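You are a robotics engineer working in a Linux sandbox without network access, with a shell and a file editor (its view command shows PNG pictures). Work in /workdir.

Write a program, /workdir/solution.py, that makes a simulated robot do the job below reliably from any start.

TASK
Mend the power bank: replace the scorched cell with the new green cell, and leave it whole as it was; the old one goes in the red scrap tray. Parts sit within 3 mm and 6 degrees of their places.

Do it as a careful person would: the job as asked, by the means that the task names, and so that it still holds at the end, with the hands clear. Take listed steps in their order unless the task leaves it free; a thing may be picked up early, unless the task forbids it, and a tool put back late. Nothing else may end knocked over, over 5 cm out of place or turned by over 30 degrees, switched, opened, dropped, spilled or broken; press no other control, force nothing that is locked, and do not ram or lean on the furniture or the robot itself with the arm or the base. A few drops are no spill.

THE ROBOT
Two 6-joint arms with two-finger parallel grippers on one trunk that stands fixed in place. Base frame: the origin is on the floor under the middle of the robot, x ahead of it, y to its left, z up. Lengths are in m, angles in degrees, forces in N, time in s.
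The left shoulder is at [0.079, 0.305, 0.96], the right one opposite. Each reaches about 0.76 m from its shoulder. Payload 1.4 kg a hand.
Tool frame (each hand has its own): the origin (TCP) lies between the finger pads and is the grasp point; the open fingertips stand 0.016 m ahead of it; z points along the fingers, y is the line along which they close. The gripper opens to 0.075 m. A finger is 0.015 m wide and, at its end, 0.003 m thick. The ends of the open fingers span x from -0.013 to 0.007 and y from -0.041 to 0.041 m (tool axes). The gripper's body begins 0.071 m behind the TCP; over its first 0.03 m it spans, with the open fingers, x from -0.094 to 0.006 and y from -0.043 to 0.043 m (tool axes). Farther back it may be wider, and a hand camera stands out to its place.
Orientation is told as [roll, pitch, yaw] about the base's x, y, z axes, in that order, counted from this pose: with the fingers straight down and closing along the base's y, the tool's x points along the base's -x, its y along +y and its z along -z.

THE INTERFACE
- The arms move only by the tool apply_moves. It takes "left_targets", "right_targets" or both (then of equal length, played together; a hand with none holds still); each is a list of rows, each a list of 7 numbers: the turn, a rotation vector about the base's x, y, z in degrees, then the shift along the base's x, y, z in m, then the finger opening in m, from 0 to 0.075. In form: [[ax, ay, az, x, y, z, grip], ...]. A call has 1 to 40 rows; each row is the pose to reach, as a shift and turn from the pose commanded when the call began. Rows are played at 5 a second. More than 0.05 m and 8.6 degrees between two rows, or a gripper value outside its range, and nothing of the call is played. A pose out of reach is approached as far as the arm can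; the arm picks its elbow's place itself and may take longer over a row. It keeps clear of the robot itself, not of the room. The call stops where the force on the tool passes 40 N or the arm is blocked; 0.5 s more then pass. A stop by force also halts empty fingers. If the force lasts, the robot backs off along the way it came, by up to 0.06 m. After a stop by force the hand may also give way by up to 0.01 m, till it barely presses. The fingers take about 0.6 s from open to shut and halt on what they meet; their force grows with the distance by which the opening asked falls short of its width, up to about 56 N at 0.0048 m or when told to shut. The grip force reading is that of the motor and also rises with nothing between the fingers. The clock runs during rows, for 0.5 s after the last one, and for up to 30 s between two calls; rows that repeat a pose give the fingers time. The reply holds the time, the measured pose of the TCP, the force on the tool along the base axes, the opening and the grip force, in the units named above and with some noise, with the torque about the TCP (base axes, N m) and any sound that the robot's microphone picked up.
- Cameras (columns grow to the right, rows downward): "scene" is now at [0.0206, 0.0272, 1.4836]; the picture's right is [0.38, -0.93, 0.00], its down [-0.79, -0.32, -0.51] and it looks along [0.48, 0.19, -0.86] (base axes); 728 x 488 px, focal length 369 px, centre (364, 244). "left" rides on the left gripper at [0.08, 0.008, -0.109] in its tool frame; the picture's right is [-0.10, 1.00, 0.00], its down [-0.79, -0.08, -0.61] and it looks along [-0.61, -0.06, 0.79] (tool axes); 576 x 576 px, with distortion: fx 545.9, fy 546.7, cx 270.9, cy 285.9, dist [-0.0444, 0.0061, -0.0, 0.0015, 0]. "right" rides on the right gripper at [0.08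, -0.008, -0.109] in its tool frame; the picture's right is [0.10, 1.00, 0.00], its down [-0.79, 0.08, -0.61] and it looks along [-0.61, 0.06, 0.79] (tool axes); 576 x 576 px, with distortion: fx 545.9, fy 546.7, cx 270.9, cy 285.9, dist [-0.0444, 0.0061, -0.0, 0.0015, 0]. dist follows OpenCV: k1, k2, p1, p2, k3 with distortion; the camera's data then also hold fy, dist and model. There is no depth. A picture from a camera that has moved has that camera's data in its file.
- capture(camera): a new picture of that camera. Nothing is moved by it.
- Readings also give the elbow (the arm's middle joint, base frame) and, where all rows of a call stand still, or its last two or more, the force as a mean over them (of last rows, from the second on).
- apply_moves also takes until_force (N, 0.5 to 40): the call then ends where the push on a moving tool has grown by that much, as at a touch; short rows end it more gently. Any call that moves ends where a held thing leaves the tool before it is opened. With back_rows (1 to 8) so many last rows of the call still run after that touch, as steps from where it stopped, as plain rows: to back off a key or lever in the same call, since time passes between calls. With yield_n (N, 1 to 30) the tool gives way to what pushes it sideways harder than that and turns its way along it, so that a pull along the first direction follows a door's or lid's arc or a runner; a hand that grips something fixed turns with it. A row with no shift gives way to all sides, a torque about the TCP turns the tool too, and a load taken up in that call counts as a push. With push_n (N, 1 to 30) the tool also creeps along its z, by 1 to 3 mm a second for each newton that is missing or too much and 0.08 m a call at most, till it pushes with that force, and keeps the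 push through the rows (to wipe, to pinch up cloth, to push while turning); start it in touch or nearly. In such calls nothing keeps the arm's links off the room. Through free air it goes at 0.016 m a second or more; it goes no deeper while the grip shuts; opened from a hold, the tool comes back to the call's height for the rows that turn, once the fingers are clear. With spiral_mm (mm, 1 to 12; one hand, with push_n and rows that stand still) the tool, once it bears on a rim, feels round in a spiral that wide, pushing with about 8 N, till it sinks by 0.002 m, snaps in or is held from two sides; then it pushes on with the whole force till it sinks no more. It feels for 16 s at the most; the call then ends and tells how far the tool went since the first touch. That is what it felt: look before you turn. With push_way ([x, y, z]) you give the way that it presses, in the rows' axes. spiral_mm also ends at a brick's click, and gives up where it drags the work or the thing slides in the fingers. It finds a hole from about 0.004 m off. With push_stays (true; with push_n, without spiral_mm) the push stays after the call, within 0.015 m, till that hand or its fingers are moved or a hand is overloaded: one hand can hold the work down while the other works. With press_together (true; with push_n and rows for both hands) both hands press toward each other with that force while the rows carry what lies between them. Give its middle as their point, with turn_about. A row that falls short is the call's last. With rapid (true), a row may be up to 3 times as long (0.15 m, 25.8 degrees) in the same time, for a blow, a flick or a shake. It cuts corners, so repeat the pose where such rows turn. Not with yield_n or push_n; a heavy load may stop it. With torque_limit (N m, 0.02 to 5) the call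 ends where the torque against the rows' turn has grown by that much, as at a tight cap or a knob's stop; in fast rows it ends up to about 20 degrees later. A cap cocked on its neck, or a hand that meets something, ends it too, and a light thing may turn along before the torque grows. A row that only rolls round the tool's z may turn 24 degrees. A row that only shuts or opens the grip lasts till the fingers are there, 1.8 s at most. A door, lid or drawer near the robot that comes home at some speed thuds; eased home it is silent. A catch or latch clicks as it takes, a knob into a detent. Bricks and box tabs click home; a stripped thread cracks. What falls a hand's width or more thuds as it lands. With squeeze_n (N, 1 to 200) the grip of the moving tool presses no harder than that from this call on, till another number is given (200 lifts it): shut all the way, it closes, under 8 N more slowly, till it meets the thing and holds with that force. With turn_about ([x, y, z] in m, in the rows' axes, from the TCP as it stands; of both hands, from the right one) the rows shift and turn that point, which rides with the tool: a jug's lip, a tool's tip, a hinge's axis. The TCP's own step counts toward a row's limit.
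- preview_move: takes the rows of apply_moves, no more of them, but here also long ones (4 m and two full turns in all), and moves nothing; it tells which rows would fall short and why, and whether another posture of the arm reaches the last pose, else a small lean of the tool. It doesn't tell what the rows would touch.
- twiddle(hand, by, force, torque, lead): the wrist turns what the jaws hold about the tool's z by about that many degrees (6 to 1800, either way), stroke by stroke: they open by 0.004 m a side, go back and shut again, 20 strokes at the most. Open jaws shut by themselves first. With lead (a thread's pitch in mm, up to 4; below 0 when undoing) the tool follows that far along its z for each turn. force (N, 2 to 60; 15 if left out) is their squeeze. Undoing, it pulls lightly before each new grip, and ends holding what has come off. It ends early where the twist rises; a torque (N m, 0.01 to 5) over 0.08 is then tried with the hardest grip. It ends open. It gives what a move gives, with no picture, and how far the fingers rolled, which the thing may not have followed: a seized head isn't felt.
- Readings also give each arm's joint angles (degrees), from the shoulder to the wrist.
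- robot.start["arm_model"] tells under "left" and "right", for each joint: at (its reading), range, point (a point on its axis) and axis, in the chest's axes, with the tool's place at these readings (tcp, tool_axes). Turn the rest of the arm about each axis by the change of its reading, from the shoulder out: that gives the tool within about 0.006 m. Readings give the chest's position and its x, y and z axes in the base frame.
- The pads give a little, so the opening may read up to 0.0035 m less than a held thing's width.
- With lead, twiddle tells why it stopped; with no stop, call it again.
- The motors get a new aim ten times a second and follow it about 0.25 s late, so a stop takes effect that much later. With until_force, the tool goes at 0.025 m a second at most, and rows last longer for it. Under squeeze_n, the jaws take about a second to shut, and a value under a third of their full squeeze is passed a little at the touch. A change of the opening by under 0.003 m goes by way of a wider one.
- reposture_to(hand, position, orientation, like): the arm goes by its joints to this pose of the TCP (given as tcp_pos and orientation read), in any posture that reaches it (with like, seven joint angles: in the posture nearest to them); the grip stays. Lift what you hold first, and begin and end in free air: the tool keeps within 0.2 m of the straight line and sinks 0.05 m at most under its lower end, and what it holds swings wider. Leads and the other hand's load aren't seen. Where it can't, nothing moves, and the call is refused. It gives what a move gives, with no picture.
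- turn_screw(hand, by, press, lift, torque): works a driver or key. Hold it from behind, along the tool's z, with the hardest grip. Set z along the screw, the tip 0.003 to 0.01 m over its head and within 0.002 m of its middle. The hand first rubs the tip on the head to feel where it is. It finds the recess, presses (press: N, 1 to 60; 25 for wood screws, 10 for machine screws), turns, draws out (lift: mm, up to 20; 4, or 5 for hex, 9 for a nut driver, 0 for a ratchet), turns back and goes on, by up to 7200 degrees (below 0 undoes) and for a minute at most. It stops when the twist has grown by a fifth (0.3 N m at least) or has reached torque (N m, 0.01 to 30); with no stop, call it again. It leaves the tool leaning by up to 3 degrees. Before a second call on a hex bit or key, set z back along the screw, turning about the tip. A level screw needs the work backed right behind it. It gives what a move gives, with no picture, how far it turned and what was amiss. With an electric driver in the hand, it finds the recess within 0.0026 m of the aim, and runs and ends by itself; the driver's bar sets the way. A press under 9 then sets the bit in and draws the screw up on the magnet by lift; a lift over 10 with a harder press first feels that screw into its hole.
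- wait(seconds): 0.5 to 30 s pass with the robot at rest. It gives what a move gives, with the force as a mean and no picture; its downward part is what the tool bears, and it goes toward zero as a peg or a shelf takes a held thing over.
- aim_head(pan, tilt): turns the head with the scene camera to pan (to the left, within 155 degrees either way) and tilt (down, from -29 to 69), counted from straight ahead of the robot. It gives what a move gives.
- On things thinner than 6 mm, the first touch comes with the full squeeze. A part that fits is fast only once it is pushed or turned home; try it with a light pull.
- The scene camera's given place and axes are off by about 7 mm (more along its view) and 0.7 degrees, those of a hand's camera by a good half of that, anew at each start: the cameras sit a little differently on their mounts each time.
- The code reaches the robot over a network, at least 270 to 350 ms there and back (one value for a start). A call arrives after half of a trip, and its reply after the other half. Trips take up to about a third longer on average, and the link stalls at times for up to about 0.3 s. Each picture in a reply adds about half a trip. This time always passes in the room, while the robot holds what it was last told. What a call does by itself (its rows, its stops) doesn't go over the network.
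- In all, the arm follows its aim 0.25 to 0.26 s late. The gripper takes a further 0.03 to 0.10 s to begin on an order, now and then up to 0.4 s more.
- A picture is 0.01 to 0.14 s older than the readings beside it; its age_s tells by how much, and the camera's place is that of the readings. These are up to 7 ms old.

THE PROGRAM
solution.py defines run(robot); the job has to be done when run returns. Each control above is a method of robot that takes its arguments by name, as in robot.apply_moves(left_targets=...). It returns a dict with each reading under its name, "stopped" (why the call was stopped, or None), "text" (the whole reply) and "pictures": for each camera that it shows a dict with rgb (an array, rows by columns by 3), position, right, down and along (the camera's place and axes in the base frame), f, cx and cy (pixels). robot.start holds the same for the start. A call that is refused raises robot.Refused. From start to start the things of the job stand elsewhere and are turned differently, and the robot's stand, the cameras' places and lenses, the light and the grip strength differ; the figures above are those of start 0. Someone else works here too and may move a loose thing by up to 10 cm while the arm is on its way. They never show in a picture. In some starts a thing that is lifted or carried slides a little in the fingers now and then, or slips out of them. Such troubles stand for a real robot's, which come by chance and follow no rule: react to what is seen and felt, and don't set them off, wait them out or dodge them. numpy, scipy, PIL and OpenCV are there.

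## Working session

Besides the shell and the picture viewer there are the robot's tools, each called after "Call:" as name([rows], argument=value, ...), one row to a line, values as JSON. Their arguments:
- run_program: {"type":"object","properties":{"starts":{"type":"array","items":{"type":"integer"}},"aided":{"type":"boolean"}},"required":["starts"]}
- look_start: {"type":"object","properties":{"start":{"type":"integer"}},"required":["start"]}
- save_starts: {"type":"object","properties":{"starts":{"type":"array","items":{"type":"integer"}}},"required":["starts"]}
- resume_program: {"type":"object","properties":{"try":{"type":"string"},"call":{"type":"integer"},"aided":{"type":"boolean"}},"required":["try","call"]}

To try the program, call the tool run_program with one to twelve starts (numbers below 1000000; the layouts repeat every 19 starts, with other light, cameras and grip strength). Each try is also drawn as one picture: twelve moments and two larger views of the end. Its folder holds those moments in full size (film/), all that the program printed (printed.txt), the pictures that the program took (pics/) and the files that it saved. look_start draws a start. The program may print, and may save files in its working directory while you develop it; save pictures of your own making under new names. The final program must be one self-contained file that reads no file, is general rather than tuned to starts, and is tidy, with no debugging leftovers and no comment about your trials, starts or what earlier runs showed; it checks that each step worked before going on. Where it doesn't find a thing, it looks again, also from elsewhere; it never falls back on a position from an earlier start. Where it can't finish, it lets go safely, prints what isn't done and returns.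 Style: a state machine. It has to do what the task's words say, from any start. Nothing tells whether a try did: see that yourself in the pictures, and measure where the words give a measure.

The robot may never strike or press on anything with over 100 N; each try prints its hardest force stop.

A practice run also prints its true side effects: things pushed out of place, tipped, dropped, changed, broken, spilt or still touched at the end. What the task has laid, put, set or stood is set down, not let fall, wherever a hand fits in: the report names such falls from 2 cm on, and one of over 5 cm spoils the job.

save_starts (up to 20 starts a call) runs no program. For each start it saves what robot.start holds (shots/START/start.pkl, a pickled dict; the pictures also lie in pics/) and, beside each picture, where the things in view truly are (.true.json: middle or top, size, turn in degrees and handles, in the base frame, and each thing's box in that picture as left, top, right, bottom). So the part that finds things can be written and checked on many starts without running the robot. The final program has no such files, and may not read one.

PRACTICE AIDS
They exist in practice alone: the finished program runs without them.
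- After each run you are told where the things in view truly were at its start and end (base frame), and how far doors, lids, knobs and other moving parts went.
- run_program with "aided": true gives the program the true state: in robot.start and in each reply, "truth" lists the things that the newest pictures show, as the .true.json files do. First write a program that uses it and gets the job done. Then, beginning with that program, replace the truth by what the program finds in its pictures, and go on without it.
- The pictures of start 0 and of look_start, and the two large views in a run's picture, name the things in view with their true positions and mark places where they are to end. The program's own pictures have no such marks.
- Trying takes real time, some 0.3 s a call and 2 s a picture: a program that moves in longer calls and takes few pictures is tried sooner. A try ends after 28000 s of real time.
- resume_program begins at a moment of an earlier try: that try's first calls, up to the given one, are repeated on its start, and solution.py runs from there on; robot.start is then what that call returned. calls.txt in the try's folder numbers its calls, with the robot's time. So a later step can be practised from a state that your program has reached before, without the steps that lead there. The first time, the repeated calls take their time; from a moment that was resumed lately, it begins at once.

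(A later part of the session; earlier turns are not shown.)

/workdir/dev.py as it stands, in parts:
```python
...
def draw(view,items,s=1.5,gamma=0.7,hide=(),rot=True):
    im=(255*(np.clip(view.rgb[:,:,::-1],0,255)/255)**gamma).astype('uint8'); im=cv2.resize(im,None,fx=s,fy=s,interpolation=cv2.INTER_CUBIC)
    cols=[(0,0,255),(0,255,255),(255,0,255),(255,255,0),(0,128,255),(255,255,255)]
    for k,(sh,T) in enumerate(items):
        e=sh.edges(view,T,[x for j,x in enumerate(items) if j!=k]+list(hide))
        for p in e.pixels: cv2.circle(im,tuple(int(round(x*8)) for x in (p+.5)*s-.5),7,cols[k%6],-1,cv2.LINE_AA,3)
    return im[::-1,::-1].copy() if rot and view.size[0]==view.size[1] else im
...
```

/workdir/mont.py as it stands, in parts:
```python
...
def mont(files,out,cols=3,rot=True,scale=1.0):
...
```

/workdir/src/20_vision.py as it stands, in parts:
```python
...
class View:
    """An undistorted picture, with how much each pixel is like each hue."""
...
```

View /workdir/v/m.png

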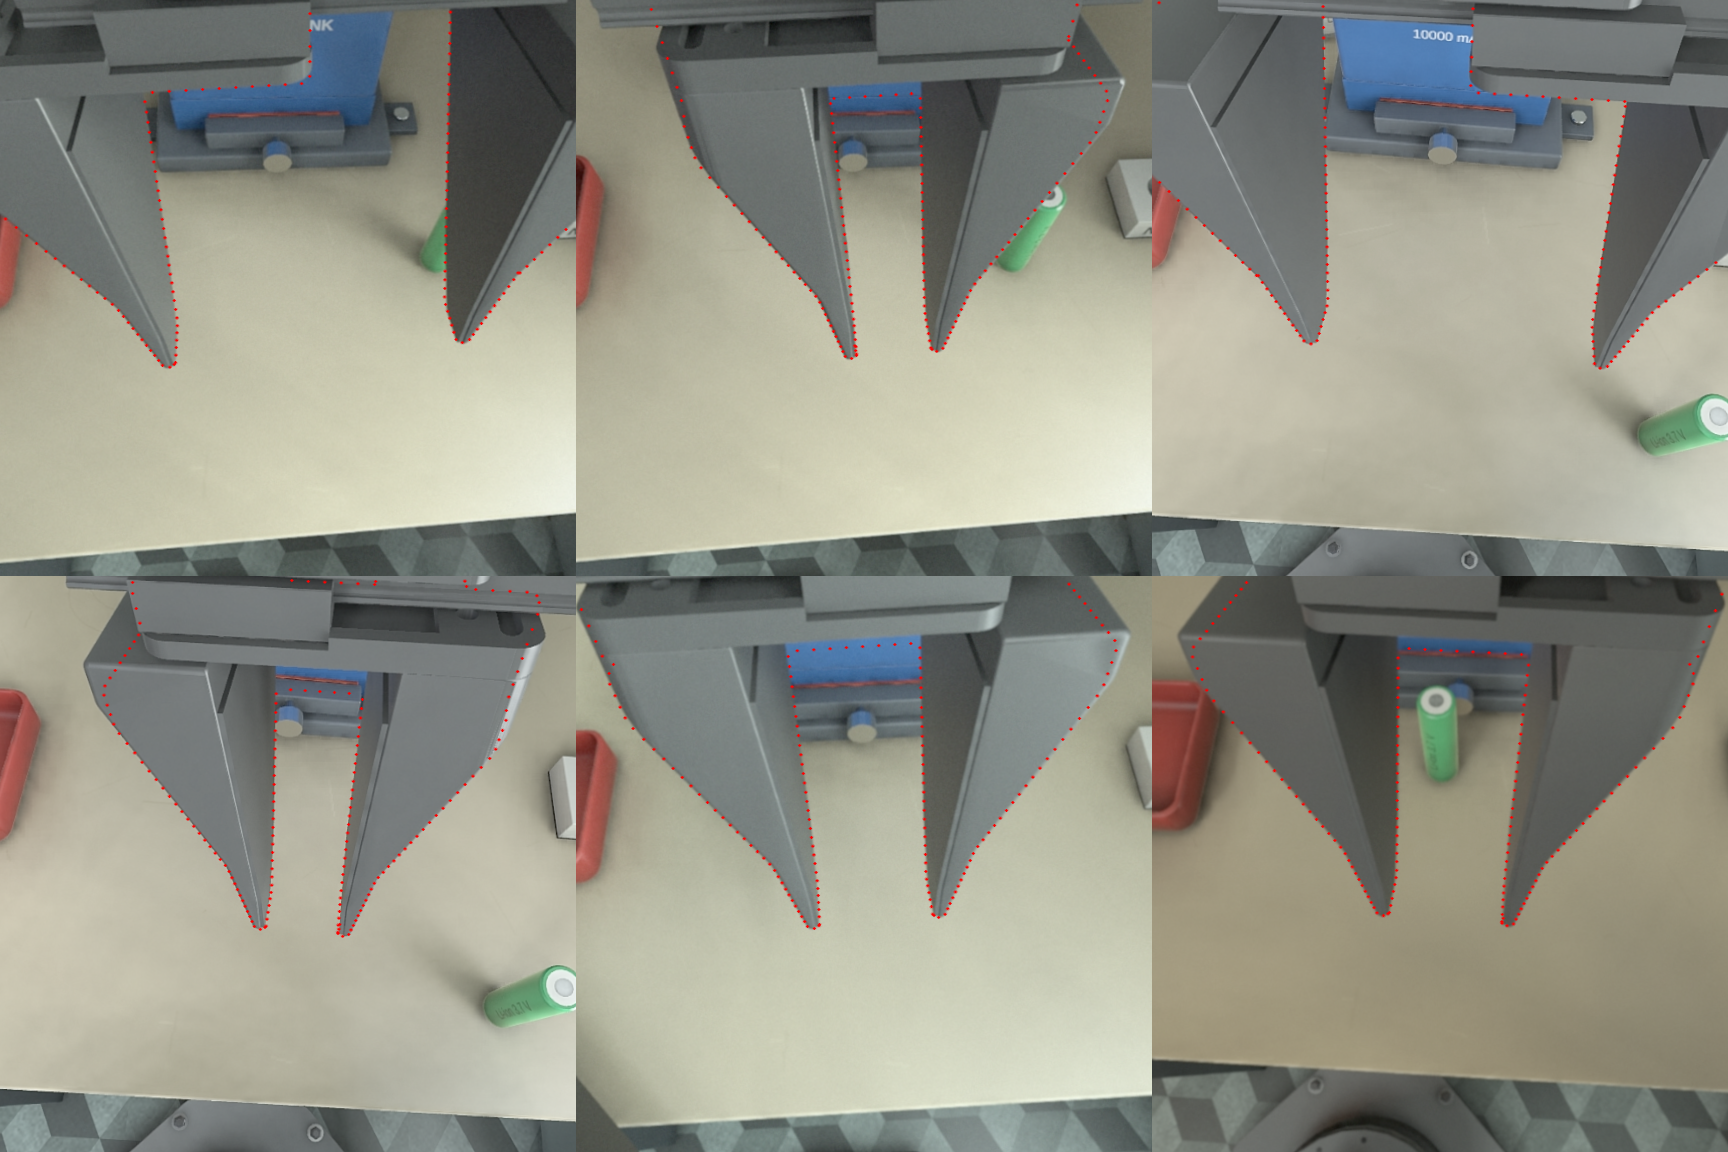

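```bash
cd /workdir && ls -la && cat src/10_geometry.py && cat src/20_vision.py
```

```text
total 80
drwxr-xr-x  9 agent agent 4096 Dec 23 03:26 .
drwxr-xr-x 22 root  root  4096 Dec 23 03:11 ..
drwxr-xr-x  2 agent agent 4096 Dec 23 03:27 __pycache__
-rw-r--r--  1 agent agent 1958 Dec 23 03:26 ba.py
-rw-r--r--  1 agent agent 1002 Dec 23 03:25 dev.py
-rw-r--r--  1 agent agent 2344 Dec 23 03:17 explib.py
-rw-r--r--  1 agent agent 1939 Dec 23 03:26 explib2.py
-rw-r--r--  1 agent agent 1552 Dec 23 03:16 kin.py
-rw-r--r--  1 agent agent  876 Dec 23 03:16 mont.py
drwxr-xr-x  2 agent agent 4096 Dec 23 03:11 pics
-rw-r--r--  1 agent agent 3973 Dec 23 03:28 pm.py
drwxr-xr-x 10 agent agent 4096 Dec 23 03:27 runs
drwxr-xr-x 21 agent agent 4096 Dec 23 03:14 shots
-rw-r--r--  1 agent agent 1478 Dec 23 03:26 solution.py
drwxr-xr-x  2 agent agent 4096 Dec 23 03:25 src
drwxr-xr-x  3 agent agent 4096 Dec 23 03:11 start0
-rw-r--r--  1 agent agent  810 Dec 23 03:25 t1.py
-rw-r--r--  1 agent agent 1215 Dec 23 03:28 t2.py
-rw-r--r--  1 agent agent 1996 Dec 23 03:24 tri.py
drwxr-xr-x  2 agent agent 4096 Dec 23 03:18 v
import itertools
from typing import NamedTuple

import cv2
import numpy as np
from scipy.ndimage import gaussian_filter1d, maximum_filter1d
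from scipy.spatial import ConvexHull
from scipy.spatial.transform import Rotation

MM = 0.001
DEG = np.pi / 180
X, Y, Z = np.eye(3)


# ---------------------------------------------------------------------------
# Poses: 4 x 4 matrices. A twist is a rotation vector followed by a shift.
# ---------------------------------------------------------------------------

def pose(axes=np.eye(3), origin=(0, 0, 0)):
    matrix = np.eye(4)
    matrix[:3, :3], matrix[:3, 3] = axes, origin
    return matrix


def shift(x=0.0, y=0.0, z=0.0):
    return pose(origin=(x, y, z))


def turn(vector):
    return pose(cv2.Rodrigues(np.array(vector, float))[0])


def inv(matrix):
    return pose(matrix[:3, :3].T, -matrix[:3, :3].T @ matrix[:3, 3])


def from_twist(twist):
    return shift(*twist[3:]) @ turn(twist[:3])


def to_twist(matrix):
    return np.r_[Rotation.from_matrix(matrix[:3, :3]).as_rotvec(), matrix[:3, 3]]


def carry(matrix, points):
    return np.asarray(points) @ matrix[:3, :3].T + matrix[:3, 3]


def unit(vectors):
    return vectors / (np.linalg.norm(vectors, axis=-1, keepdims=True) + 1e-12)


def adjoint(matrix):
    """Takes a small twist from the pose's own frame to its parent's."""
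    axes = matrix[:3, :3]
    return np.block([[axes, np.zeros((3, 3))], [np.cross(matrix[:3, 3], axes.T).T, axes]])


def spread(degrees, millimetres):
    """Covariance of a twist, from its deviations (one number or three for each half)."""
    return np.diag(np.r_[np.ones(3) * degrees * DEG, np.ones(3) * millimetres * MM] ** 2)
# ---------------------------------------------------------------------------
# Shapes, and fitting their edges to a picture
# ---------------------------------------------------------------------------

BLUE, GREEN, ORANGE, RED, BLACK, GREY, TABLE, WHITE, METAL = range(9)
HUES = np.array([(35, 75, 150), (45, 130, 70), (205, 110, 35), (135, 38, 32)], np.float32)


def chroma(rgb):
    red, green, blue = np.moveaxis(rgb, -1, 0)
    return np.stack([(red - green) * 0.87, blue - (red + green) / 2], -1) / (red + green + blue + 20)[..., None]


class View:
    """An undistorted picture, with how much each pixel is like each hue."""

    def __init__(self, picture):
        self.focal = np.array([picture["f"], picture.get("fy", picture["f"])], float)
        self.centre = np.array([picture["cx"], picture["cy"]], float)
        self.pose = pose(Rotation.from_matrix(np.column_stack(
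            [picture["right"], picture["down"], picture["along"]])).as_matrix(), picture["position"])
        self.rgb = np.asarray(picture["rgb"], np.float32)
        self.size = np.array(self.rgb.shape[1::-1])
        if picture.get("dist") is not None:
            lens = np.vstack([np.column_stack([np.diag(self.focal), self.centre]), Z])
            self.rgb = cv2.undistort(self.rgb, lens, np.array(picture["dist"], float))
        tint, hues = chroma(cv2.GaussianBlur(self.rgb, (0, 0), 0.8)), chroma(HUES)
        share = tint @ unit(hues).T
        purity = share / (np.linalg.norm(tint, axis=-1, keepdims=True) + 1e-6)
        self.like = (np.clip(share / np.linalg.norm(hues, axis=1) * 2.4 - 0.6, 0, 1)
                     * np.clip((purity - 0.8) / 0.12, 0, 1)).astype(np.float32)

    def pixels(self, points):
        """Where points of the camera's frame appear."""
        return points[..., :2] / np.maximum(points[..., 2:], 1e-3) * self.focal + self.centre

    def shows(self, pixels, margin=3):
        return np.all((pixels >= margin) & (pixels < self.size - margin), axis=-1)


def sample(image, pixels):
    pixels = pixels.astype(np.float32)
    return cv2.remap(image, pixels[..., 0], pixels[..., 1], cv2.INTER_LINEAR, borderMode=cv2.BORDER_REPLICATE)


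class Solid(NamedTuple):
    """A convex body. Its edges are rounded by `bevel` and count by `trust` in a fit."""
    corners: np.ndarray
    paint: int
    bevel: float = 0.0
    trust: float = 1.0


def box(paint, size, heights, at=(0, 0), bevel=0.0, trust=1.0):
    corners = [(at[0] + i * size[0], at[1] + j * size[1], z) for i in (-.5, .5) for j in (-.5, .5) for z in heights]
    return Solid(np.array(corners) * MM, paint, bevel * MM, trust)


def rod(paint, radius, heights, at=(0, 0), bevel=0.0, trust=1.0, order=(0, 1, 2)):
    sides = 24 if radius > 5 else 12
    radius *= 2 / (1 + np.cos(np.pi / sides))
    corners = [(at[0] + radius * np.cos(a), at[1] + radius * np.sin(a), z)
               for a in np.arange(sides) * 2 * np.pi / sides for z in heights]
    return Solid(np.array(corners)[:, order] * MM, paint, bevel * MM, trust)


class Edges(NamedTuple):
    """Visible edge points of a shape: where they should appear, and how a twist moves them."""
    pixels: np.ndarray
    normals: np.ndarray
    slopes: np.ndarray
    weights: np.ndarray
    inner: np.ndarray
    outer: np.ndarray
    index: np.ndarray


class Shape:
    """A rigid thing made of solids, with points spread along their edges."""

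    def __init__(self, *solids, spacing=2.5 * MM, creases=0.3):
        self.solids, self.creases = solids, creases
        planes, rows = [], []
        for number, solid in enumerate(solids):
            hull = ConvexHull(solid.corners)
            planes.append(np.unique(hull.equations.round(7), axis=0))
            for face, others in enumerate(hull.neighbors):
                for other in others[others > face]:
                    one, two = hull.equations[[face, other], :3]
                    if one @ two > 0.9999 or not solid.trust:
                        continue
                    ends = np.intersect1d(hull.simplices[face], hull.simplices[other])
                    start, end = solid.corners[ends]
                    count = int(np.ceil((np.linalg.norm(end - start) - 0.6 * MM) / spacing))
                    for share in (np.arange(count) + 0.5) / max(count, 1):
                        rows.append((start + share * (end - start), (end - start) / count, one, two,
                                     solid.bevel * (one @ two < 0.5), solid.trust, number, (*ends, share)))
        self.planes = np.vstack(planes).astype(np.float32)
        self.first = np.cumsum([0] + [len(p) for p in planes[:-1]])
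        self.paints = np.array([solid.paint for solid in solids])
        (self.points, self.steps, self.one, self.two,
         self.bevel, self.trust, self.owner, self.source) = (np.array(column) for column in zip(*rows))

    def cast(self, placed, rays):
        """Depth and solid that the camera's rays meet first; `placed` is in the camera's frame."""
        closing = (rays @ placed[:3, :3]).astype(np.float32) @ self.planes[:, :3].T + np.float32(1e-12)
        reach = -(self.planes @ inv(placed)[:, 3]).astype(np.float32) / closing
        enter = np.maximum.reduceat(np.where(closing < 0, reach, 0), self.first, axis=1)
        leave = np.minimum.reduceat(np.where(closing > 0, reach, 9), self.first, axis=1)
        depth = np.where(enter < leave, enter, 9)
        return depth.min(axis=1), depth.argmin(axis=1)

    def edges(self, view, placed, others):
        """The edge points that neither the shape itself nor the (shape, pose) `others` hide."""
        to_eye = unit(inv(placed)[:3, 3] - self.points)
        one, two = np.sum(self.one * to_eye, axis=1), np.sum(self.two * to_eye, axis=1)
        outline = one * two < 0
        crease = (np.minimum(one, two) > 0) & (np.sum(self.one * self.two, axis=1) < 0.5)
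        middle = self.one + self.two
        outward = unit(np.cross(self.steps, to_eye))
        outward *= np.sign(np.sum(outward * middle, axis=1, keepdims=True) + 1e-9)
        points = self.points + self.bevel[:, None] * (np.where(outline[:, None], outward, unit(middle)) - middle)
        seen = carry(placed, points)
        index = np.flatnonzero((outline | crease) & view.shows(view.pixels(seen)) & (seen[:, 2] > 0.02))
        points, seen, outward = points[index], seen[index], outward[index]
        pixels = view.pixels(seen)
        across = (outward @ placed[:3, :3].T)[:, :2]
        normals = unit(across)
        lengths = np.linalg.norm(view.pixels(seen + self.steps[index] @ placed[:3, :3].T) - pixels, axis=1)
        scale = view.focal[0] / seen[:, 2] / np.linalg.norm(across, axis=1)
        beside = (1.5 + 0.5 * self.bevel[index] * scale)[:, None] * normals
        rays = np.column_stack([(np.vstack([pixels - beside, pixels + beside]) - view.centre) / view.focal,
                                np.ones(2 * len(index))])
        depth, solid = self.cast(placed, rays)
        paint = np.where(depth < 9, self.paints[solid], TABLE)
        for shape, where in others:
            other_depth, other_solid = shape.cast(where, rays)
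            nearer = other_depth < depth
            depth[nearer], solid[nearer], paint[nearer] = other_depth[nearer], -1, shape.paints[other_solid[nearer]]
        depth, solid, paint = depth.reshape(2, -1), solid.reshape(2, -1), paint.reshape(2, -1)
        keep = (solid[0] == self.owner[index]) & (depth[0] < 9) & (depth[1] > seen[:, 2] - 6 / scale)
        weights = self.trust[index] * np.minimum(lengths / 6, 1.5) * np.where(paint[0] == paint[1], self.creases, 1)
        slopes = np.hstack([np.cross(points, outward), outward]) * scale[:, None]
        keep &= weights > 0
        return Edges(*(column[keep] for column in (pixels, normals, slopes, weights, paint[0], paint[1], index)))


def edge_evidence(view, edges, reach):
    """Across each edge point: how well each step in the picture suits it (0 to 1), and its exact offset."""
    offsets = np.arange(-reach - 3, reach + 4)
    line = edges.pixels[:, None] + offsets[:, None] * edges.normals[:, None]
    along = (edges.normals[:, ::-1] * (1, -1))[:, None]
    colour = np.mean([sample(view.rgb, line + k * along) for k in (-2, -1, 0, 1, 2)], axis=0)
    slope = gaussian_filter1d(colour, 0.9, axis=1, order=1)
    steep = np.linalg.norm(slope, axis=2)
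    before, here, after = steep[:, 2:-4], steep[:, 3:-3], steep[:, 4:-2]
    peak = (here > before) & (here >= after) & view.shows(line[:, 3:-3], 2)
    exact = offsets[3:-3] + np.where(peak, 0.5 * (after - before) / (2 * here - before - after + 1e-6), 0)
    strength = here ** 2 / (here ** 2 + (1.5 + 0.03 * colour[:, 3:-3].mean(axis=2)) ** 2)

    like = sample(view.like, line)
    like = np.dstack([like] + [1 - like.max(axis=2)] * (METAL - BLACK) + [np.ones(like.shape[:2])])
    rows = np.arange(len(line))
    inner, outer = like[rows, :, edges.inner], like[rows, :, edges.outer]
    inner_hue, outer_hue = (edges.inner < BLACK)[:, None], (edges.outer < BLACK)[:, None]
    change = np.maximum(inner_hue * (inner[:, :-6] - inner[:, 6:]), outer_hue * (outer[:, 6:] - outer[:, :-6]))
    both = np.minimum(inner[:, :-6], outer[:, 6:])
    brighter = np.sign(edges.outer - edges.inner) * (np.maximum(edges.inner, edges.outer) < METAL)
    ordered = 0.5 + 0.5 * brighter[:, None] * np.sign(slope[:, 3:-3].sum(axis=2))
    hued = (inner_hue | outer_hue) & (edges.inner != edges.outer)[:, None]
    suits = np.where(hued, np.clip(1.5 * change, 0, 1), both * ordered)
    return peak * strength * (0.15 + 0.85 * suits), exact


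class Fit(NamedTuple):
    """A shape's pose in the camera's frame, what the picture alone tells of it, and how well it matches."""
    pose: np.ndarray
    information: np.ndarray
    gradient: np.ndarray
    match: float
    support: float


def search(edges, evidence, mean, covariance, draws):
    """The twist that lays most edges on evidence, by drawing ever more narrowly from the prior."""
    reach = evidence.shape[1] // 2
    chance = np.random.default_rng(0)
    rows = chance.permutation(len(evidence))[:400]
    precision, root = np.linalg.inv(covariance), np.linalg.cholesky(covariance)
    slopes = edges.slopes[rows].T.astype(np.float32)
    stiffness = slopes @ slopes.T / len(rows)
    best = mean[None]
    for blur in np.geomspace(max(reach / 8, 1.5), 1.0, 4):
        table = gaussian_filter1d(maximum_filter1d(evidence[rows], 2 * int(blur) + 1, axis=1), blur, axis=1)
        table = np.pad(table * edges.weights[rows, None], ((0, 0), (1, 1))).astype(np.float32)
        twists = np.vstack([best, best[chance.integers(len(best), size=draws)]
                            + chance.standard_normal((draws, 6)) @ root.T])
        columns = np.clip(twists.astype(np.float32) @ slopes + reach + 1.5, 0, 2 * reach + 2).astype(np.int32)
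        score = table[np.arange(len(rows)), columns].sum(axis=1) / edges.weights[rows].sum()
        score -= 0.002 * np.sum((twists - mean) @ precision * (twists - mean), axis=1)
        best = twists[np.argsort(-score)[:30]]
        root = np.linalg.cholesky(np.linalg.inv(2 * precision + 3 * stiffness / blur ** 2))
    return best[0]


def fit(view, shape, guess, covariance, others=()):
    """Lay the shape's edges on the picture's, from a guess with the given covariance (in the shape's frame)."""
    placed, precision = guess, np.linalg.inv(covariance)
    for share, blur in ((1.0, 2.0), (0.3, 1.5), (0, 1.0), (0, 0.8)):
        edges = shape.edges(view, placed, others)
        if edges.weights.sum() < 3:
            return Fit(guess, np.zeros((6, 6)), np.zeros(6), 0.0, 0.0)
        back = to_twist(inv(placed) @ guess)
        doubt = np.sqrt(np.mean(np.sum(edges.slopes @ covariance * edges.slopes, axis=1)))
        evidence, exact = edge_evidence(view, edges, int(np.clip(3 * share * doubt, 5, 90)))
        twist = np.zeros(6)
        if share * doubt > 1.5:
            twist = search(edges, evidence, twist, covariance * share ** 2, 2500 if share == 1 else 800)
        for _ in range(8):
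            miss = exact - (edges.slopes @ twist)[:, None]
            pull = evidence * np.exp(-0.5 * (miss / blur) ** 2)
            total = pull.sum(axis=1)
            weighted = edges.slopes.T * edges.weights * total / (total + 0.2) / 1.2 ** 2
            information = weighted @ edges.slopes
            gradient = weighted @ ((pull * miss).sum(axis=1) / (total + 1e-9))
            step = np.linalg.solve(information + precision, gradient + precision @ (back - twist))
            twist, gradient = twist + step, gradient - information @ step
        placed = placed @ from_twist(twist)
    support = float(edges.weights @ np.minimum(total / (total + 0.2) * 1.2, 1))
    return Fit(placed, information, gradient, support / edges.weights.sum(), support)
```

```bash
cd /workdir && cat dev.py pm.py ba.py t2.py kin.py explib2.py solution.py
```

```text
import glob,pickle,json,sys
for f in sorted(glob.glob('/workdir/src/*.py')): exec(compile(open(f).read(),f,'exec'))
np.set_printoptions(precision=2,suppress=True,linewidth=200)
from mont import mont
R0=np.diag([-1.,1.,-1.])
def toolpose(r,side): return pose(Rotation.from_euler('xyz',r[side+'_orientation'],degrees=True).as_matrix()@R0,r[side+'_tcp_pos'])
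def draw(view,items,s=1.5,gamma=0.7,hide=(),rot=True):
    im=(255*(np.clip(view.rgb[:,:,::-1],0,255)/255)**gamma).astype('uint8'); im=cv2.resize(im,None,fx=s,fy=s,interpolation=cv2.INTER_CUBIC)
    cols=[(0,0,255),(0,255,255),(255,0,255),(255,255,0),(0,128,255),(255,255,255)]
    for k,(sh,T) in enumerate(items):
        e=sh.edges(view,T,[x for j,x in enumerate(items) if j!=k]+list(hide))
        for p in e.pixels: cv2.circle(im,tuple(int(round(x*8)) for x in (p+.5)*s-.5),7,cols[k%6],-1,cv2.LINE_AA,3)
    return im[::-1,::-1].copy() if rot and view.size[0]==view.size[1] else im
def tw(T): t=to_twist(T); return np.r_[t[:3]/DEG,t[3:]/MM]
from dev import *
P=dict(pl=140,pw=62,ph=12,ex=80,el=20,ew=24,eh=4,sx=80,sr=4.5,sh=6,jl=80,jw=10,jy=22,jh=26,rl=76,rh=26,bl=116,bw=30,bh=38,kl=110,kw=24,kh=44,
 px=48.5,pol=10,pow=16,poh=85.5,pinx=48.5,pinr=2,pinh=103,kr=7,ky0=-45,ky1=-35,kz=19,
 cl=116,cw=30,ch=78,cpx=28,cpl=13,cpw=5.5,
 ol=108,ow=22,oh=9,osl=80,osw=8,ohx=48.5,ohr=2.6,
 dl=108,dw=22,dh=8,gl=86,gw=21,gh=9.5,ux=28,ul=14,uw=7,uh=17,uil=12,uiw=5,dhx=48.5,dhr=2.6,il=10,ih=14,
 er=9.1,eH=65,wr=7,tr=3.3,
 f0y=0.4,f0x=6,f0o=2.6,f1x=-4.5,f1y=0.3,fky=8.1,fkz=-8,fpy=3.8,foy=24.5,f2x=-48,f2y=3.0,fsz=-61,fsx=6,fsy=-34.5)
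def vise(p):
    return [box(GREY,(p['pl'],p['pw']),(0,p['ph']),bevel=1),
      *[s for k in (-1,1) for s in (box(GREY,(p['el'],p['ew']),(0,p['eh']),(k*p['ex'],0),bevel=.5),rod(METAL,p['sr'],(p['eh'],p['sh']),(k*p['sx'],0),bevel=.5),
         box(GREY,(p['jl'],p['jw']),(p['ph'],p['jh']),(0,k*p['jy']),bevel=1),box(RED,(p['rl'],2),(p['ph'],p['rh']),(0,k*16)))],
      box(BLUE,(p['bl'],p['bw']),(p['ph'],p['bh']),bevel=.5),
      rod(METAL,p['kr'],(p['ky0'],p['ky1']),(0,p['kz']),order=(0,2,1),bevel=.3),rod(METAL,2.5,(p['ky1'],-26),(0,p['kz']),order=(0,2,1),trust=0)]
def frame(p):
    return [box(BLACK,(p['kl'],p['kw']),(p['bh'],p['kh']),bevel=.3),
      *[s for k in (-1,1) for s in (box(BLACK,(p['pol'],p['pow']),(p['kh'],p['poh']),(k*p['px'],0),bevel=.3),rod(METAL,p['pinr'],(p['poh'],p['pinh']),(k*p['pinx'],0),bevel=1))]]
def cover(p): return [box(BLUE,(p['cl'],p['cw']),(0,p['ch']),bevel=1.5),*[box(BLACK,(p['cpl'],p['cpw']),(p['ch'],p['ch']+.1),(k*p['cpx'],0)) for k in (-1,1)]]
def bridge(p): return [box(ORANGE,(p['ol'],p['ow']),(0,p['oh']),bevel=.3),box(METAL,(p['osl'],p['osw']),(p['oh'],p['oh']+.1)),*[rod(BLACK,p['ohr'],(p['oh'],p['oh']+.05),(k*p['ohx'],0)) for k in (-1,1)]]
def board(p): return [box(BLACK,(p['dl'],p['dw']),(0,p['dh']),bevel=.3),box(GREEN,(p['gl'],p['gw']),(p['dh'],p['gh'])),box(GREY,(p['il'],p['il']),(p['gh'],p['ih']),bevel=.7),
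   *[s for k in (-1,1) for s in (rod(METAL,p['dhr'],(p['dh'],p['dh']+.05),(k*p['dhx'],0)),box(METAL,(p['ul'],p['uw']),(p['gh'],p['uh']-.1),(k*p['ux'],0),trust=0),box(WHITE,(p['ul'],p['uw']),(p['uh']-.1,p['uh']),(k*p['ux'],0)),box(BLACK,(p['uil'],p['uiw']),(p['uh'],p['uh']+.05),(k*p['ux'],0)))]]
def cell(p,paint=GREEN,trust=1): return [rod(paint,p['er'],(0,p['eH']),bevel=1,trust=trust),rod(WHITE if paint==GREEN else BLACK,p['wr'],(p['eH'],p['eH']+.05),trust=trust),rod(METAL,p['tr'],(p['eH'],p['eH']+.2),trust=trust)]
P.update(f0y=0.37, f0o=3.07, f1x=-7, f1y=0.46, fky=8.16, fkz=-10.6, foy=25.15, f2x=-68, f2y=3.59,f3x=-68,f3y=3.59, fsz=-62.5, fsx=6, fsy=-35.05)
P.update(pw=68,jw=12,jy=23,ky0=-50,ky1=-39,sx=82,ex=81,el=24,pinh=104)
def finger(p,k,slider):
    m=np.array([1,k,1])*MM; fx,fy=(p['f2x'],p['f2y']) if slider else (p['f3x'],p['f3y'])
    a=[(p['f0x'],p['f0y'],16),(p['f0x'],p['f0o'],16),(p['f1x'],p['f1y'],16),(p['f1x'],p['f0o'],16),(p['f0x'],p['fky'],p['fkz']),(p['f0x'],p['fpy'],-53),(p['f0x'],p['fky'],-53),(fx,fy,-55),(fx,p['fky'],-55)]
    b=[(p['f0x'],p['fky'],p['fkz']),(p['f0x'],3,p['fkz']),(p['f0x'],p['foy'],-52.6),(p['f0x'],p['foy'],-61),(p['f0x'],5,-61),(-70,8,-55),(-70,20,-61),(-70,8,-61)]
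    o=[Solid(np.array(a)*m,BLACK),Solid(np.array(b)*m,BLACK)]
    if slider: o.append(box(BLACK,(4,24-p['fsy']),(-80,p['fsz']),(p['fsx']-2,k*(24+p['fsy'])/2)))
    return o
def moved(solids,x=0,y=0,z=0): return [s._replace(corners=s.corners+np.array([x,y,z])*MM) for s in solids]
def hand(p,gap,side='left'): return moved(finger(p,1,side=='left'),y=gap*500)+moved(finger(p,-1,side!='left'),y=-gap*500)
def bank(p,state,bad=2):
    s=vise(p)
    if state=='cover': return s+moved(cover(p),z=p['bh'])
    s+=frame(p)
    for i in range(4):
        if state=='empty' and i==bad: continue
        s+=moved(cell(p,GREEN if i!=bad else BLACK,0),x=21*(i-1.5),z=20.5)
    if state in('bridge','board'): s+=moved(bridge(p),z=p['poh'])
    if state=='board': s+=moved(board(p),z=p['poh']+p['oh']+.5)
    return s
from pm import *
def ba(obs,P,free,blurs,prior=3.0,verbose=True,posecov=None):
    # obs: dict(view, build(p)->solids, T, others, kw)
    P0=dict(P)
    for blur in blurs:
        n=len(free); A=np.eye(n)/prior**2; b=np.array([(P0[k]-P[k])/prior**2 for k in free]); keep=[]; cache={}; rs=[]
        for o in obs:
            key=o['key']
            if key not in cache:
                sol=o['build'](P); S=Shape(*sol,**o.get('kw',{})); off=np.cumsum([0]+[len(s.corners) for s in sol]); C=np.vstack([s.corners for s in sol])
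                D=np.array([(np.vstack([s.corners for s in o['build']({**P,k:P[k]+.01})])-C)/.01 for k in free])
                i=off[S.owner]+S.source[:,0].astype(int); j=off[S.owner]+S.source[:,1].astype(int); w=S.source[:,2][None,:,None]
                cache[key]=(S,D[:,i]*(1-w)+D[:,j]*w)
            S,D=cache[key]; o['S']=S
            e=S.edges(o['view'],o['T'],o['others']); ev,ex=edge_evidence(o['view'],e,int(3*blur+3))
            pull=ev*np.exp(-.5*(ex/blur)**2); tot=pull.sum(1); r=(pull*ex).sum(1)/(tot+1e-9); w=e.weights*tot/(tot+.2)
            Jp=np.einsum('knc,nc->nk',D[:,e.index],e.slopes[:,3:]); Jx=e.slopes
            Pr=np.linalg.inv(o.get('cov',spread(10,30))); back=to_twist(inv(o['T'])@o.get('T0',o['T']))
            Hxx=Jx.T*w@Jx+Pr; Hxp=Jx.T*w@Jp; gx=Jx.T@(w*r)+Pr@back
            A+=Jp.T*w@Jp-Hxp.T@np.linalg.solve(Hxx,Hxp); b+=Jp.T@(w*r)-Hxp.T@np.linalg.solve(Hxx,gx)
            keep.append((Hxx,Hxp,gx)); rs.append(((w*r*r).sum()/w.sum(),w.sum()/e.weights.sum()))
        d=np.linalg.solve(A,b)
        for k,x in zip(free,d): P[k]+=float(x)
        for o,(Hxx,Hxp,gx) in zip(obs,keep): o['T']=o['T']@from_twist(np.linalg.solve(Hxx,gx-Hxp@d))
        if verbose: print('blur',blur,'rms,match',np.sqrt(np.mean(rs,0)[0]).round(3),np.mean(rs,0)[1].round(3))
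    sd=np.sqrt(np.diag(np.linalg.inv(A)))
    print(', '.join(f'{k}={P[k]:.2f}'+(f'(±{s:.1f})' if s>.15 else '') for k,s in zip(free,sd)))
from ba import *
obs=[]
for s in range(19):
    d=pickle.load(open(f'shots/{s}/start.pkl','rb'))
    for side in('left','right'):
        v=View(d['pictures'][side]); obs.append(dict(view=v,gap=.0749,T0=inv(v.pose)@toolpose(d,side),nm=(s,side),side=side))
for s in (0,3,7,17):
  for e in pickle.load(open(f'runs/006_start{s}/log.pkl','rb'))['log']:
    if e.get('tag')=='gap':
        sd=e['side']; v=View(e['pic']); obs.append(dict(view=v,gap=e['read'][sd+'_finger_gap'],T0=inv(v.pose)@toolpose(e['read'],sd),nm=(s,e['read'][sd+'_finger_gap']),side=sd))
for o in obs:
    o.update(key=(o['gap'],o['side']),build=lambda p,g=o['gap'],sd=o['side']:hand(p,g,sd),others=[],kw=dict(creases=0),cov=spread(.4,3))
    o['T']=fit(o['view'],Shape(*o['build'](P),creases=0),o['T0'],spread(.4,3)).pose
ba(obs,P,['f0y','f0o','f1x','f1y','fky','fkz','foy','f2x','f2y','f3x','f3y','fsz','fsx','fsy'],[3,3,2,2,1.5,1.5,1.5,1,1,1,1,1])
T=np.array([tw(inv(o['T0'])@o['T']) for o in obs])
for o,t in list(zip(obs,T))[38:]: print(o['nm'],t,tw(o['T']))
print(T[:38].mean(0),T[:38].std(0),T[:38:2].mean(0),T[1:38:2].mean(0))
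mont([draw(o['view'],[(o['S'],o['T'])],1) for o in [obs[i] for i in (38,41,42,45,48,52)]],'v/m.png',3,rot=False)
import numpy as np, pickle
from scipy.spatial.transform import Rotation as Rot
from scipy.optimize import least_squares
R0=np.diag([-1.,1.,-1.])
def Rof(o): return Rot.from_euler('xyz',o,degrees=True).as_matrix()@R0
J=[0,1,3,4,5,6]
class Kin:
    def __init__(s,start,side):
        m=start['arm_model'][side]; c=np.array(start['chest position']); A=np.array(start['chest axes']).T
        s.at=np.radians(np.array(m['at'])[J]); s.rng=np.radians(np.array(m['range'])[J])
        s.pt=np.array(m['point'])[J]@A.T+c; s.ax=np.array(m['axis'])[J]@A.T; s.ax/=np.linalg.norm(s.ax,axis=1)[:,None]
        s.tcp=A@np.array(m['tcp'])+c; s.Rt=Rot.from_matrix(A@np.array(m['tool_axes']).T).as_matrix()
    def fk(s,q,full=False):
        R=np.eye(3); t=np.zeros(3); P=[];X=[]
        for i in range(6):
            P.append(R@s.pt[i]+t); X.append(R@s.ax[i])
            Ri=Rot.from_rotvec(s.ax[i]*(q[i]-s.at[i])).as_matrix()
            t=t+R@(s.pt[i]-Ri@s.pt[i]); R=R@Ri
        if full: return R@s.tcp+t,R@s.Rt,np.array(P),np.array(X)
        return R@s.tcp+t,R@s.Rt
    def ik(s,p,R,q0=None):
        q=s.at.copy() if q0 is None else q0.copy()
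        for it in range(60):
            a,b,P,X=s.fk(q,True)
            e=np.r_[p-a,0.2*Rot.from_matrix(R@b.T).as_rotvec()]
            if np.linalg.norm(e)<1e-5: break
            Jm=np.vstack([np.cross(X,a-P).T,0.2*X.T])
            dq=np.linalg.solve(Jm.T@Jm+1e-5*np.eye(6),Jm.T@e)
            dq*=min(1,0.3/np.abs(dq).max())
            q=np.clip(q+dq,s.rng[:,0],s.rng[:,1])
        return q,np.linalg.norm(e)
import sys,time,pickle; sys.path.insert(0,'/workdir')
exec(open('/workdir/src/10_geometry.py').read())
from kin import Kin,Rof,J
np.set_printoptions(precision=2,suppress=True,linewidth=200)
def tp(p,o): return pose(Rof(o),p)
class A2:
    def __init__(s,robot,side):
        s.r=robot; s.side=side; s.last=robot.start; s.K=Kin(robot.start,side); s.cmd=s.T; s.grip=.075; s.log=[]; s.qc=s.q
    @property
    def T(s): return tp(s.last[s.side+'_tcp_pos'],s.last[s.side+'_orientation'])
    @property
    def q(s): return s.ik(s.T,np.radians(np.array(s.last[s.side+'_joint angles'])[J]))
    def fk(s,q): p,R=s.K.fk(q); return pose(R,p)
    def ik(s,T,q0=None):
        q,e=s.K.ik(T[:3,3],T[:3,:3],s.qc if q0 is None else q0)
        return q if e<1e-3 else None
    def playq(s,qs,grip=None,**kw):
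        if grip is not None: s.grip=grip
        Ts=[s.fk(q) for q in qs]
        rows=[[*map(float,Rotation.from_matrix(T[:3,:3]@s.cmd[:3,:3].T).as_rotvec(degrees=True)),*map(float,T[:3,3]-s.cmd[:3,3]),s.grip] for T in Ts]
        s.last=s.r.apply_moves(**{s.side+'_targets':rows},**kw); s.cmd=Ts[-1]; s.qc=qs[-1]
        s.log.append(dict(qc=s.qc,q=s.q,read={k:v for k,v in s.last.items() if k not in('pictures','truth')}))
        if s.last['stopped']: print(s.last['stopped'])
    def go(s,T,grip=None,hold=1):
        q=s.ik(T)
        if q is None or q[2]<np.radians(15) or np.min(np.minimum(q-s.K.rng[:,0],s.K.rng[:,1]-q))<np.radians(3): print('skip'); return False
        d=to_twist(inv(s.cmd)@T); n=int(max(2,np.linalg.norm(d[:3])/DEG/5+1,np.linalg.norm(d[3:])/.025+1))
        s.playq([s.qc+(q-s.qc)*k/n for k in range(1,n+1)]+[q]*hold,grip); return True
    def cap(s,tag='',cam=None):
        r=s.r.capture(camera=cam or s.side)
        s.log.append(dict(s.log[-1],tag=tag,side=s.side,pic=r['pictures'][cam or s.side],truth=r.get('truth')))
    def save(s): pickle.dump(dict(log=s.log,start=dict(s.r.start)),open('log.pkl','wb'))
import sys; sys.path.insert(0,'/workdir')
from explib2 import *
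def run(robot):
    t0=time.time()
    cv=[t for t in robot.start['truth'] if t['name']=='blue cover'][0]
    side='left' if cv['centre'][1]>0.05 else 'right'
    L=A2(robot,side); c=np.array(cv['centre']); c[2]=0; yaw=cv['yaw'] if side=='left' else cv['yaw']+180
    if side=='right':
        O=A2(robot,'left'); O.go(tp([.25,.35,1.0],[0,0,0]))
    u=np.array([np.cos(yaw*DEG),np.sin(yaw*DEG),0]); sg=1 if side=='left' else -1
    L.go(tp(c-0.02*u+0.92*Z,[0,-15,yaw+sg*30]))
    for a,pitch,back,z in [(0,-10,.05,.88),(30,-10,.04,.88),(60,-10,.04,.88),(90,-10,.04,.88),(120,-5,.04,.89),(90,0,.06,.92),(90,-20,.06,.84),(45,-25,.05,.87),(0,-25,.06,.87),(-20,-10,.06,.89),(0,0,.08,.90),(35,-10,.04,.88)]:
        y=yaw+sg*a; f=np.array([np.cos(y*DEG),np.sin(y*DEG),0])
        if L.go(tp(c-back*f+z*Z,[0,pitch,y])):
            L.cap('view'); print('view',a,(L.qc-L.q)/DEG)
    q0=L.qc.copy()
    for rep in range(1):
      for k in [0.3,0.6,0.9,1.2,1.5,3,2.7,2.4,2.1,1.8,1.5,1.2,0.9,0,-1.5,-0.7,0,0.7]:
        q=q0+k*DEG*np.array([1,-1,1,1,1,1]); L.playq([q]*2); L.cap('step'); print(k,(L.q-q0)/DEG,(L.qc-L.q)/DEG)
    for k in range(3):
        L.last=robot.wait(seconds=2); print('wait',(L.qc-L.q)/DEG)
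    y=yaw+sg*90; f=np.array([np.cos(y*DEG),np.sin(y*DEG),0])
    L.go(tp(c-.19*f+.88*Z,[0,15,y]))
    for g in (.075,.05,.03,.02):
        L.playq([L.qc]*3,g); L.cap('gap')
    L.save(); print(time.time()-t0)
```

```bash
cd /workdir && cat mont.py && cat > show1.py <<'E'
from pm import *
L3=pickle.load(open('runs/003_start0/log.pkl','rb'));L4=pickle.load(open('runs/004_start0/log.pkl','rb'));L5=pickle.load(open('runs/005_start0/log.pkl','rb'))
ims=[draw(View(e['pic']),[],1) for e in (L3[2],L3[17],L4[3],L4[11],L5[2],L5[9],L5[15],L5[19],L4[8])]
mont(ims,'v/m.png',3,rot=False)
E
python3 show1.py; cat start0/pics/000_left.json; python3 -c "
import pickle
d=pickle.load(open('shots/0/start.pkl','rb'))
print(d.keys()); print(d['arm_model']); print(d['text'])"
```

```text
import sys,cv2,numpy as np,glob,os
def mont(files,out,cols=3,rot=True,scale=1.0):
    ims=[]
    for f in files:
        im=cv2.imread(f) if isinstance(f,str) else f
        if rot and im.shape[0]==576 and im.shape[1]==576: im=im[::-1,::-1].copy()
        if scale!=1: im=cv2.resize(im,None,fx=scale,fy=scale,interpolation=cv2.INTER_CUBIC if scale>1 else cv2.INTER_AREA)
        if isinstance(f,str): cv2.putText(im,os.path.basename(f)[:-4],(5,18),0,0.55,(0,255,255),1)
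        ims.append(im)
    h=max(i.shape[0] for i in ims); w=max(i.shape[1] for i in ims)
    rows=(len(ims)+cols-1)//cols
    M=np.zeros((rows*h,cols*w,3),np.uint8)
    for k,im in enumerate(ims):
        M[(k//cols)*h:(k//cols)*h+im.shape[0],(k%cols)*w:(k%cols)*w+im.shape[1]]=im
    cv2.imwrite(out,M)
if __name__=='__main__':
    mont(sys.argv[4:],sys.argv[1],int(sys.argv[2]),True,float(sys.argv[3]))
{"position": [0.1882, 0.3728, 1.1092], "right": [0.1036, 0.9946, 0.0024], "down": [0.7896, -0.0837, 0.6079], "along": [0.6048, -0.0611, -0.794], "f": 545.9, "cx": 270.9, "cy": 285.9, "fy": 546.7, "dist": [-0.0444, 0.0061, -0.0, 0.0015, 0], "model": "radial", "age_s": 0.092}dict_keys(['stopped', 'text', 'clock', 'left_tcp_pos', 'left_orientation', 'left_ft_force', 'left_ft_torque', 'left_finger_gap', 'left_grip_force', 'left_joint angles', 'left_elbow', 'right_tcp_pos', 'right_orientation', 'right_ft_force', 'right_ft_torque', 'right_finger_gap', 'right_grip_force', 'right_joint angles', 'right_elbow', 'chest position', 'chest axes', 'head pan, tilt', 'pictures', 'arm_model'])
{'left': {'at': [-14.05, -2.37, 0.0, 102.3, 80.31, 90.17, -14.41], 'range': [[-148.0, 173.0], [-88.0, 118.0], [0.0, 0.0], [2.0, 175.0], [-88.0, 88.0], [2.0, 178.0], [-118.0, 118.0]], 'point': [[0.06, 0.3, -0.0409], [0.0794, 0.3048, 0.0], [0.0794, 0.3048, 0.0], [0.0688, 0.3022, 0.2638], [0.313, 0.3633, 0.2806], [0.351, 0.3728, 0.2065], [0.3125, 0.3633, 0.1713]], 'axis': [[0.0, 0.0, -1.0], [-0.2427, 0.9701, 0.0], [0.0, 0.0, 0.0], [-0.2427, 0.9701, 0.0], [-0.2427, 0.9701, 0.0], [0.9701, 0.2427, -0.004], [0.0047, -0.002, 1.0]], 'slides': [False, False, False, False, False, False, False], 'tcp': [0.2679, 0.3638, 0.0406], 'tool_axes': [[-1.0, 0.0063, 0.0047], [0.0063, 1.0, 0.0019], [-0.0047, 0.002, -1.0]]},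 'right': {'at': [-0.22, 8.19, 0.0, 118.17, 53.49, 90.19, -0.23], 'range': [[-148.0, 173.0], [-88.0, 118.0], [0.0, 0.0], [2.0, 175.0], [-88.0, 88.0], [2.0, 178.0], [-118.0, 118.0]], 'point': [[0.06, -0.3, -0.0409], [0.08, -0.3001, 0.0], [0.08, -0.3001, 0.0], [0.1176, -0.3002, 0.2613], [0.3505, -0.3011, 0.1644], [0.3902, -0.3013, 0.0905], [0.3508, -0.3013, 0.0551]], 'axis': [[0.0, 0.0, 1.0], [0.0039, 1.0, 0.0], [0.0, 0.0, 0.0], [0.0039, 1.0, 0.0], [0.0039, 1.0, 0.0], [-1.0, 0.0039, -0.0025], [0.0025, -0.0032, -1.0]], 'slides': [False, False, False, False, False, False, False], 'tcp': [0.3071, -0.3017, -0.0761], 'tool_axes': [[-1.0, 0.0, -0.0025], [0.0, 1.0, -0.0032], [0.0025, -0.0032, -1.0]]}}
clock: 0.0
left_tcp_pos: [0.268, 0.3638, 1.0006]
left_orientation: [0.1, 0.3, -0.4]
left_ft_force: [-0.3, -0.3, 0.6]
left_ft_torque: [0.01, 0.0, -0.02]
left_finger_gap: 0.0749
left_grip_force: 0.0
left_joint angles: [-14.0, -2.4, 0.0, 102.3, 80.3, 90.2, -14.4]
left_elbow: [0.0689, 0.302, 1.224]
right_tcp_pos: [0.3071, -0.3017, 0.8838]
right_orientation: [-0.2, -0.1, 0.0]
right_ft_force: [-0.5, -0.7, 0.3]
right_ft_torque: [0.0, 0.02, 0.03]
right_finger_gap: 0.0749
right_grip_force: 0.2
right_joint angles: [-0.2, 8.2, 0.0, 118.2, 53.5, 90.2, -0.2]
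right_elbow: [0.1179, -0.3001, 1.221]
chest position: [0.0001, 0.0002, 0.9603]
chest axes: [[1.0, 0.0, 0.0], [0.0, 1.0, 0.0], [0.0, 0.0, 1.0]]
head pan, tilt: [22.2, 59.0]
```

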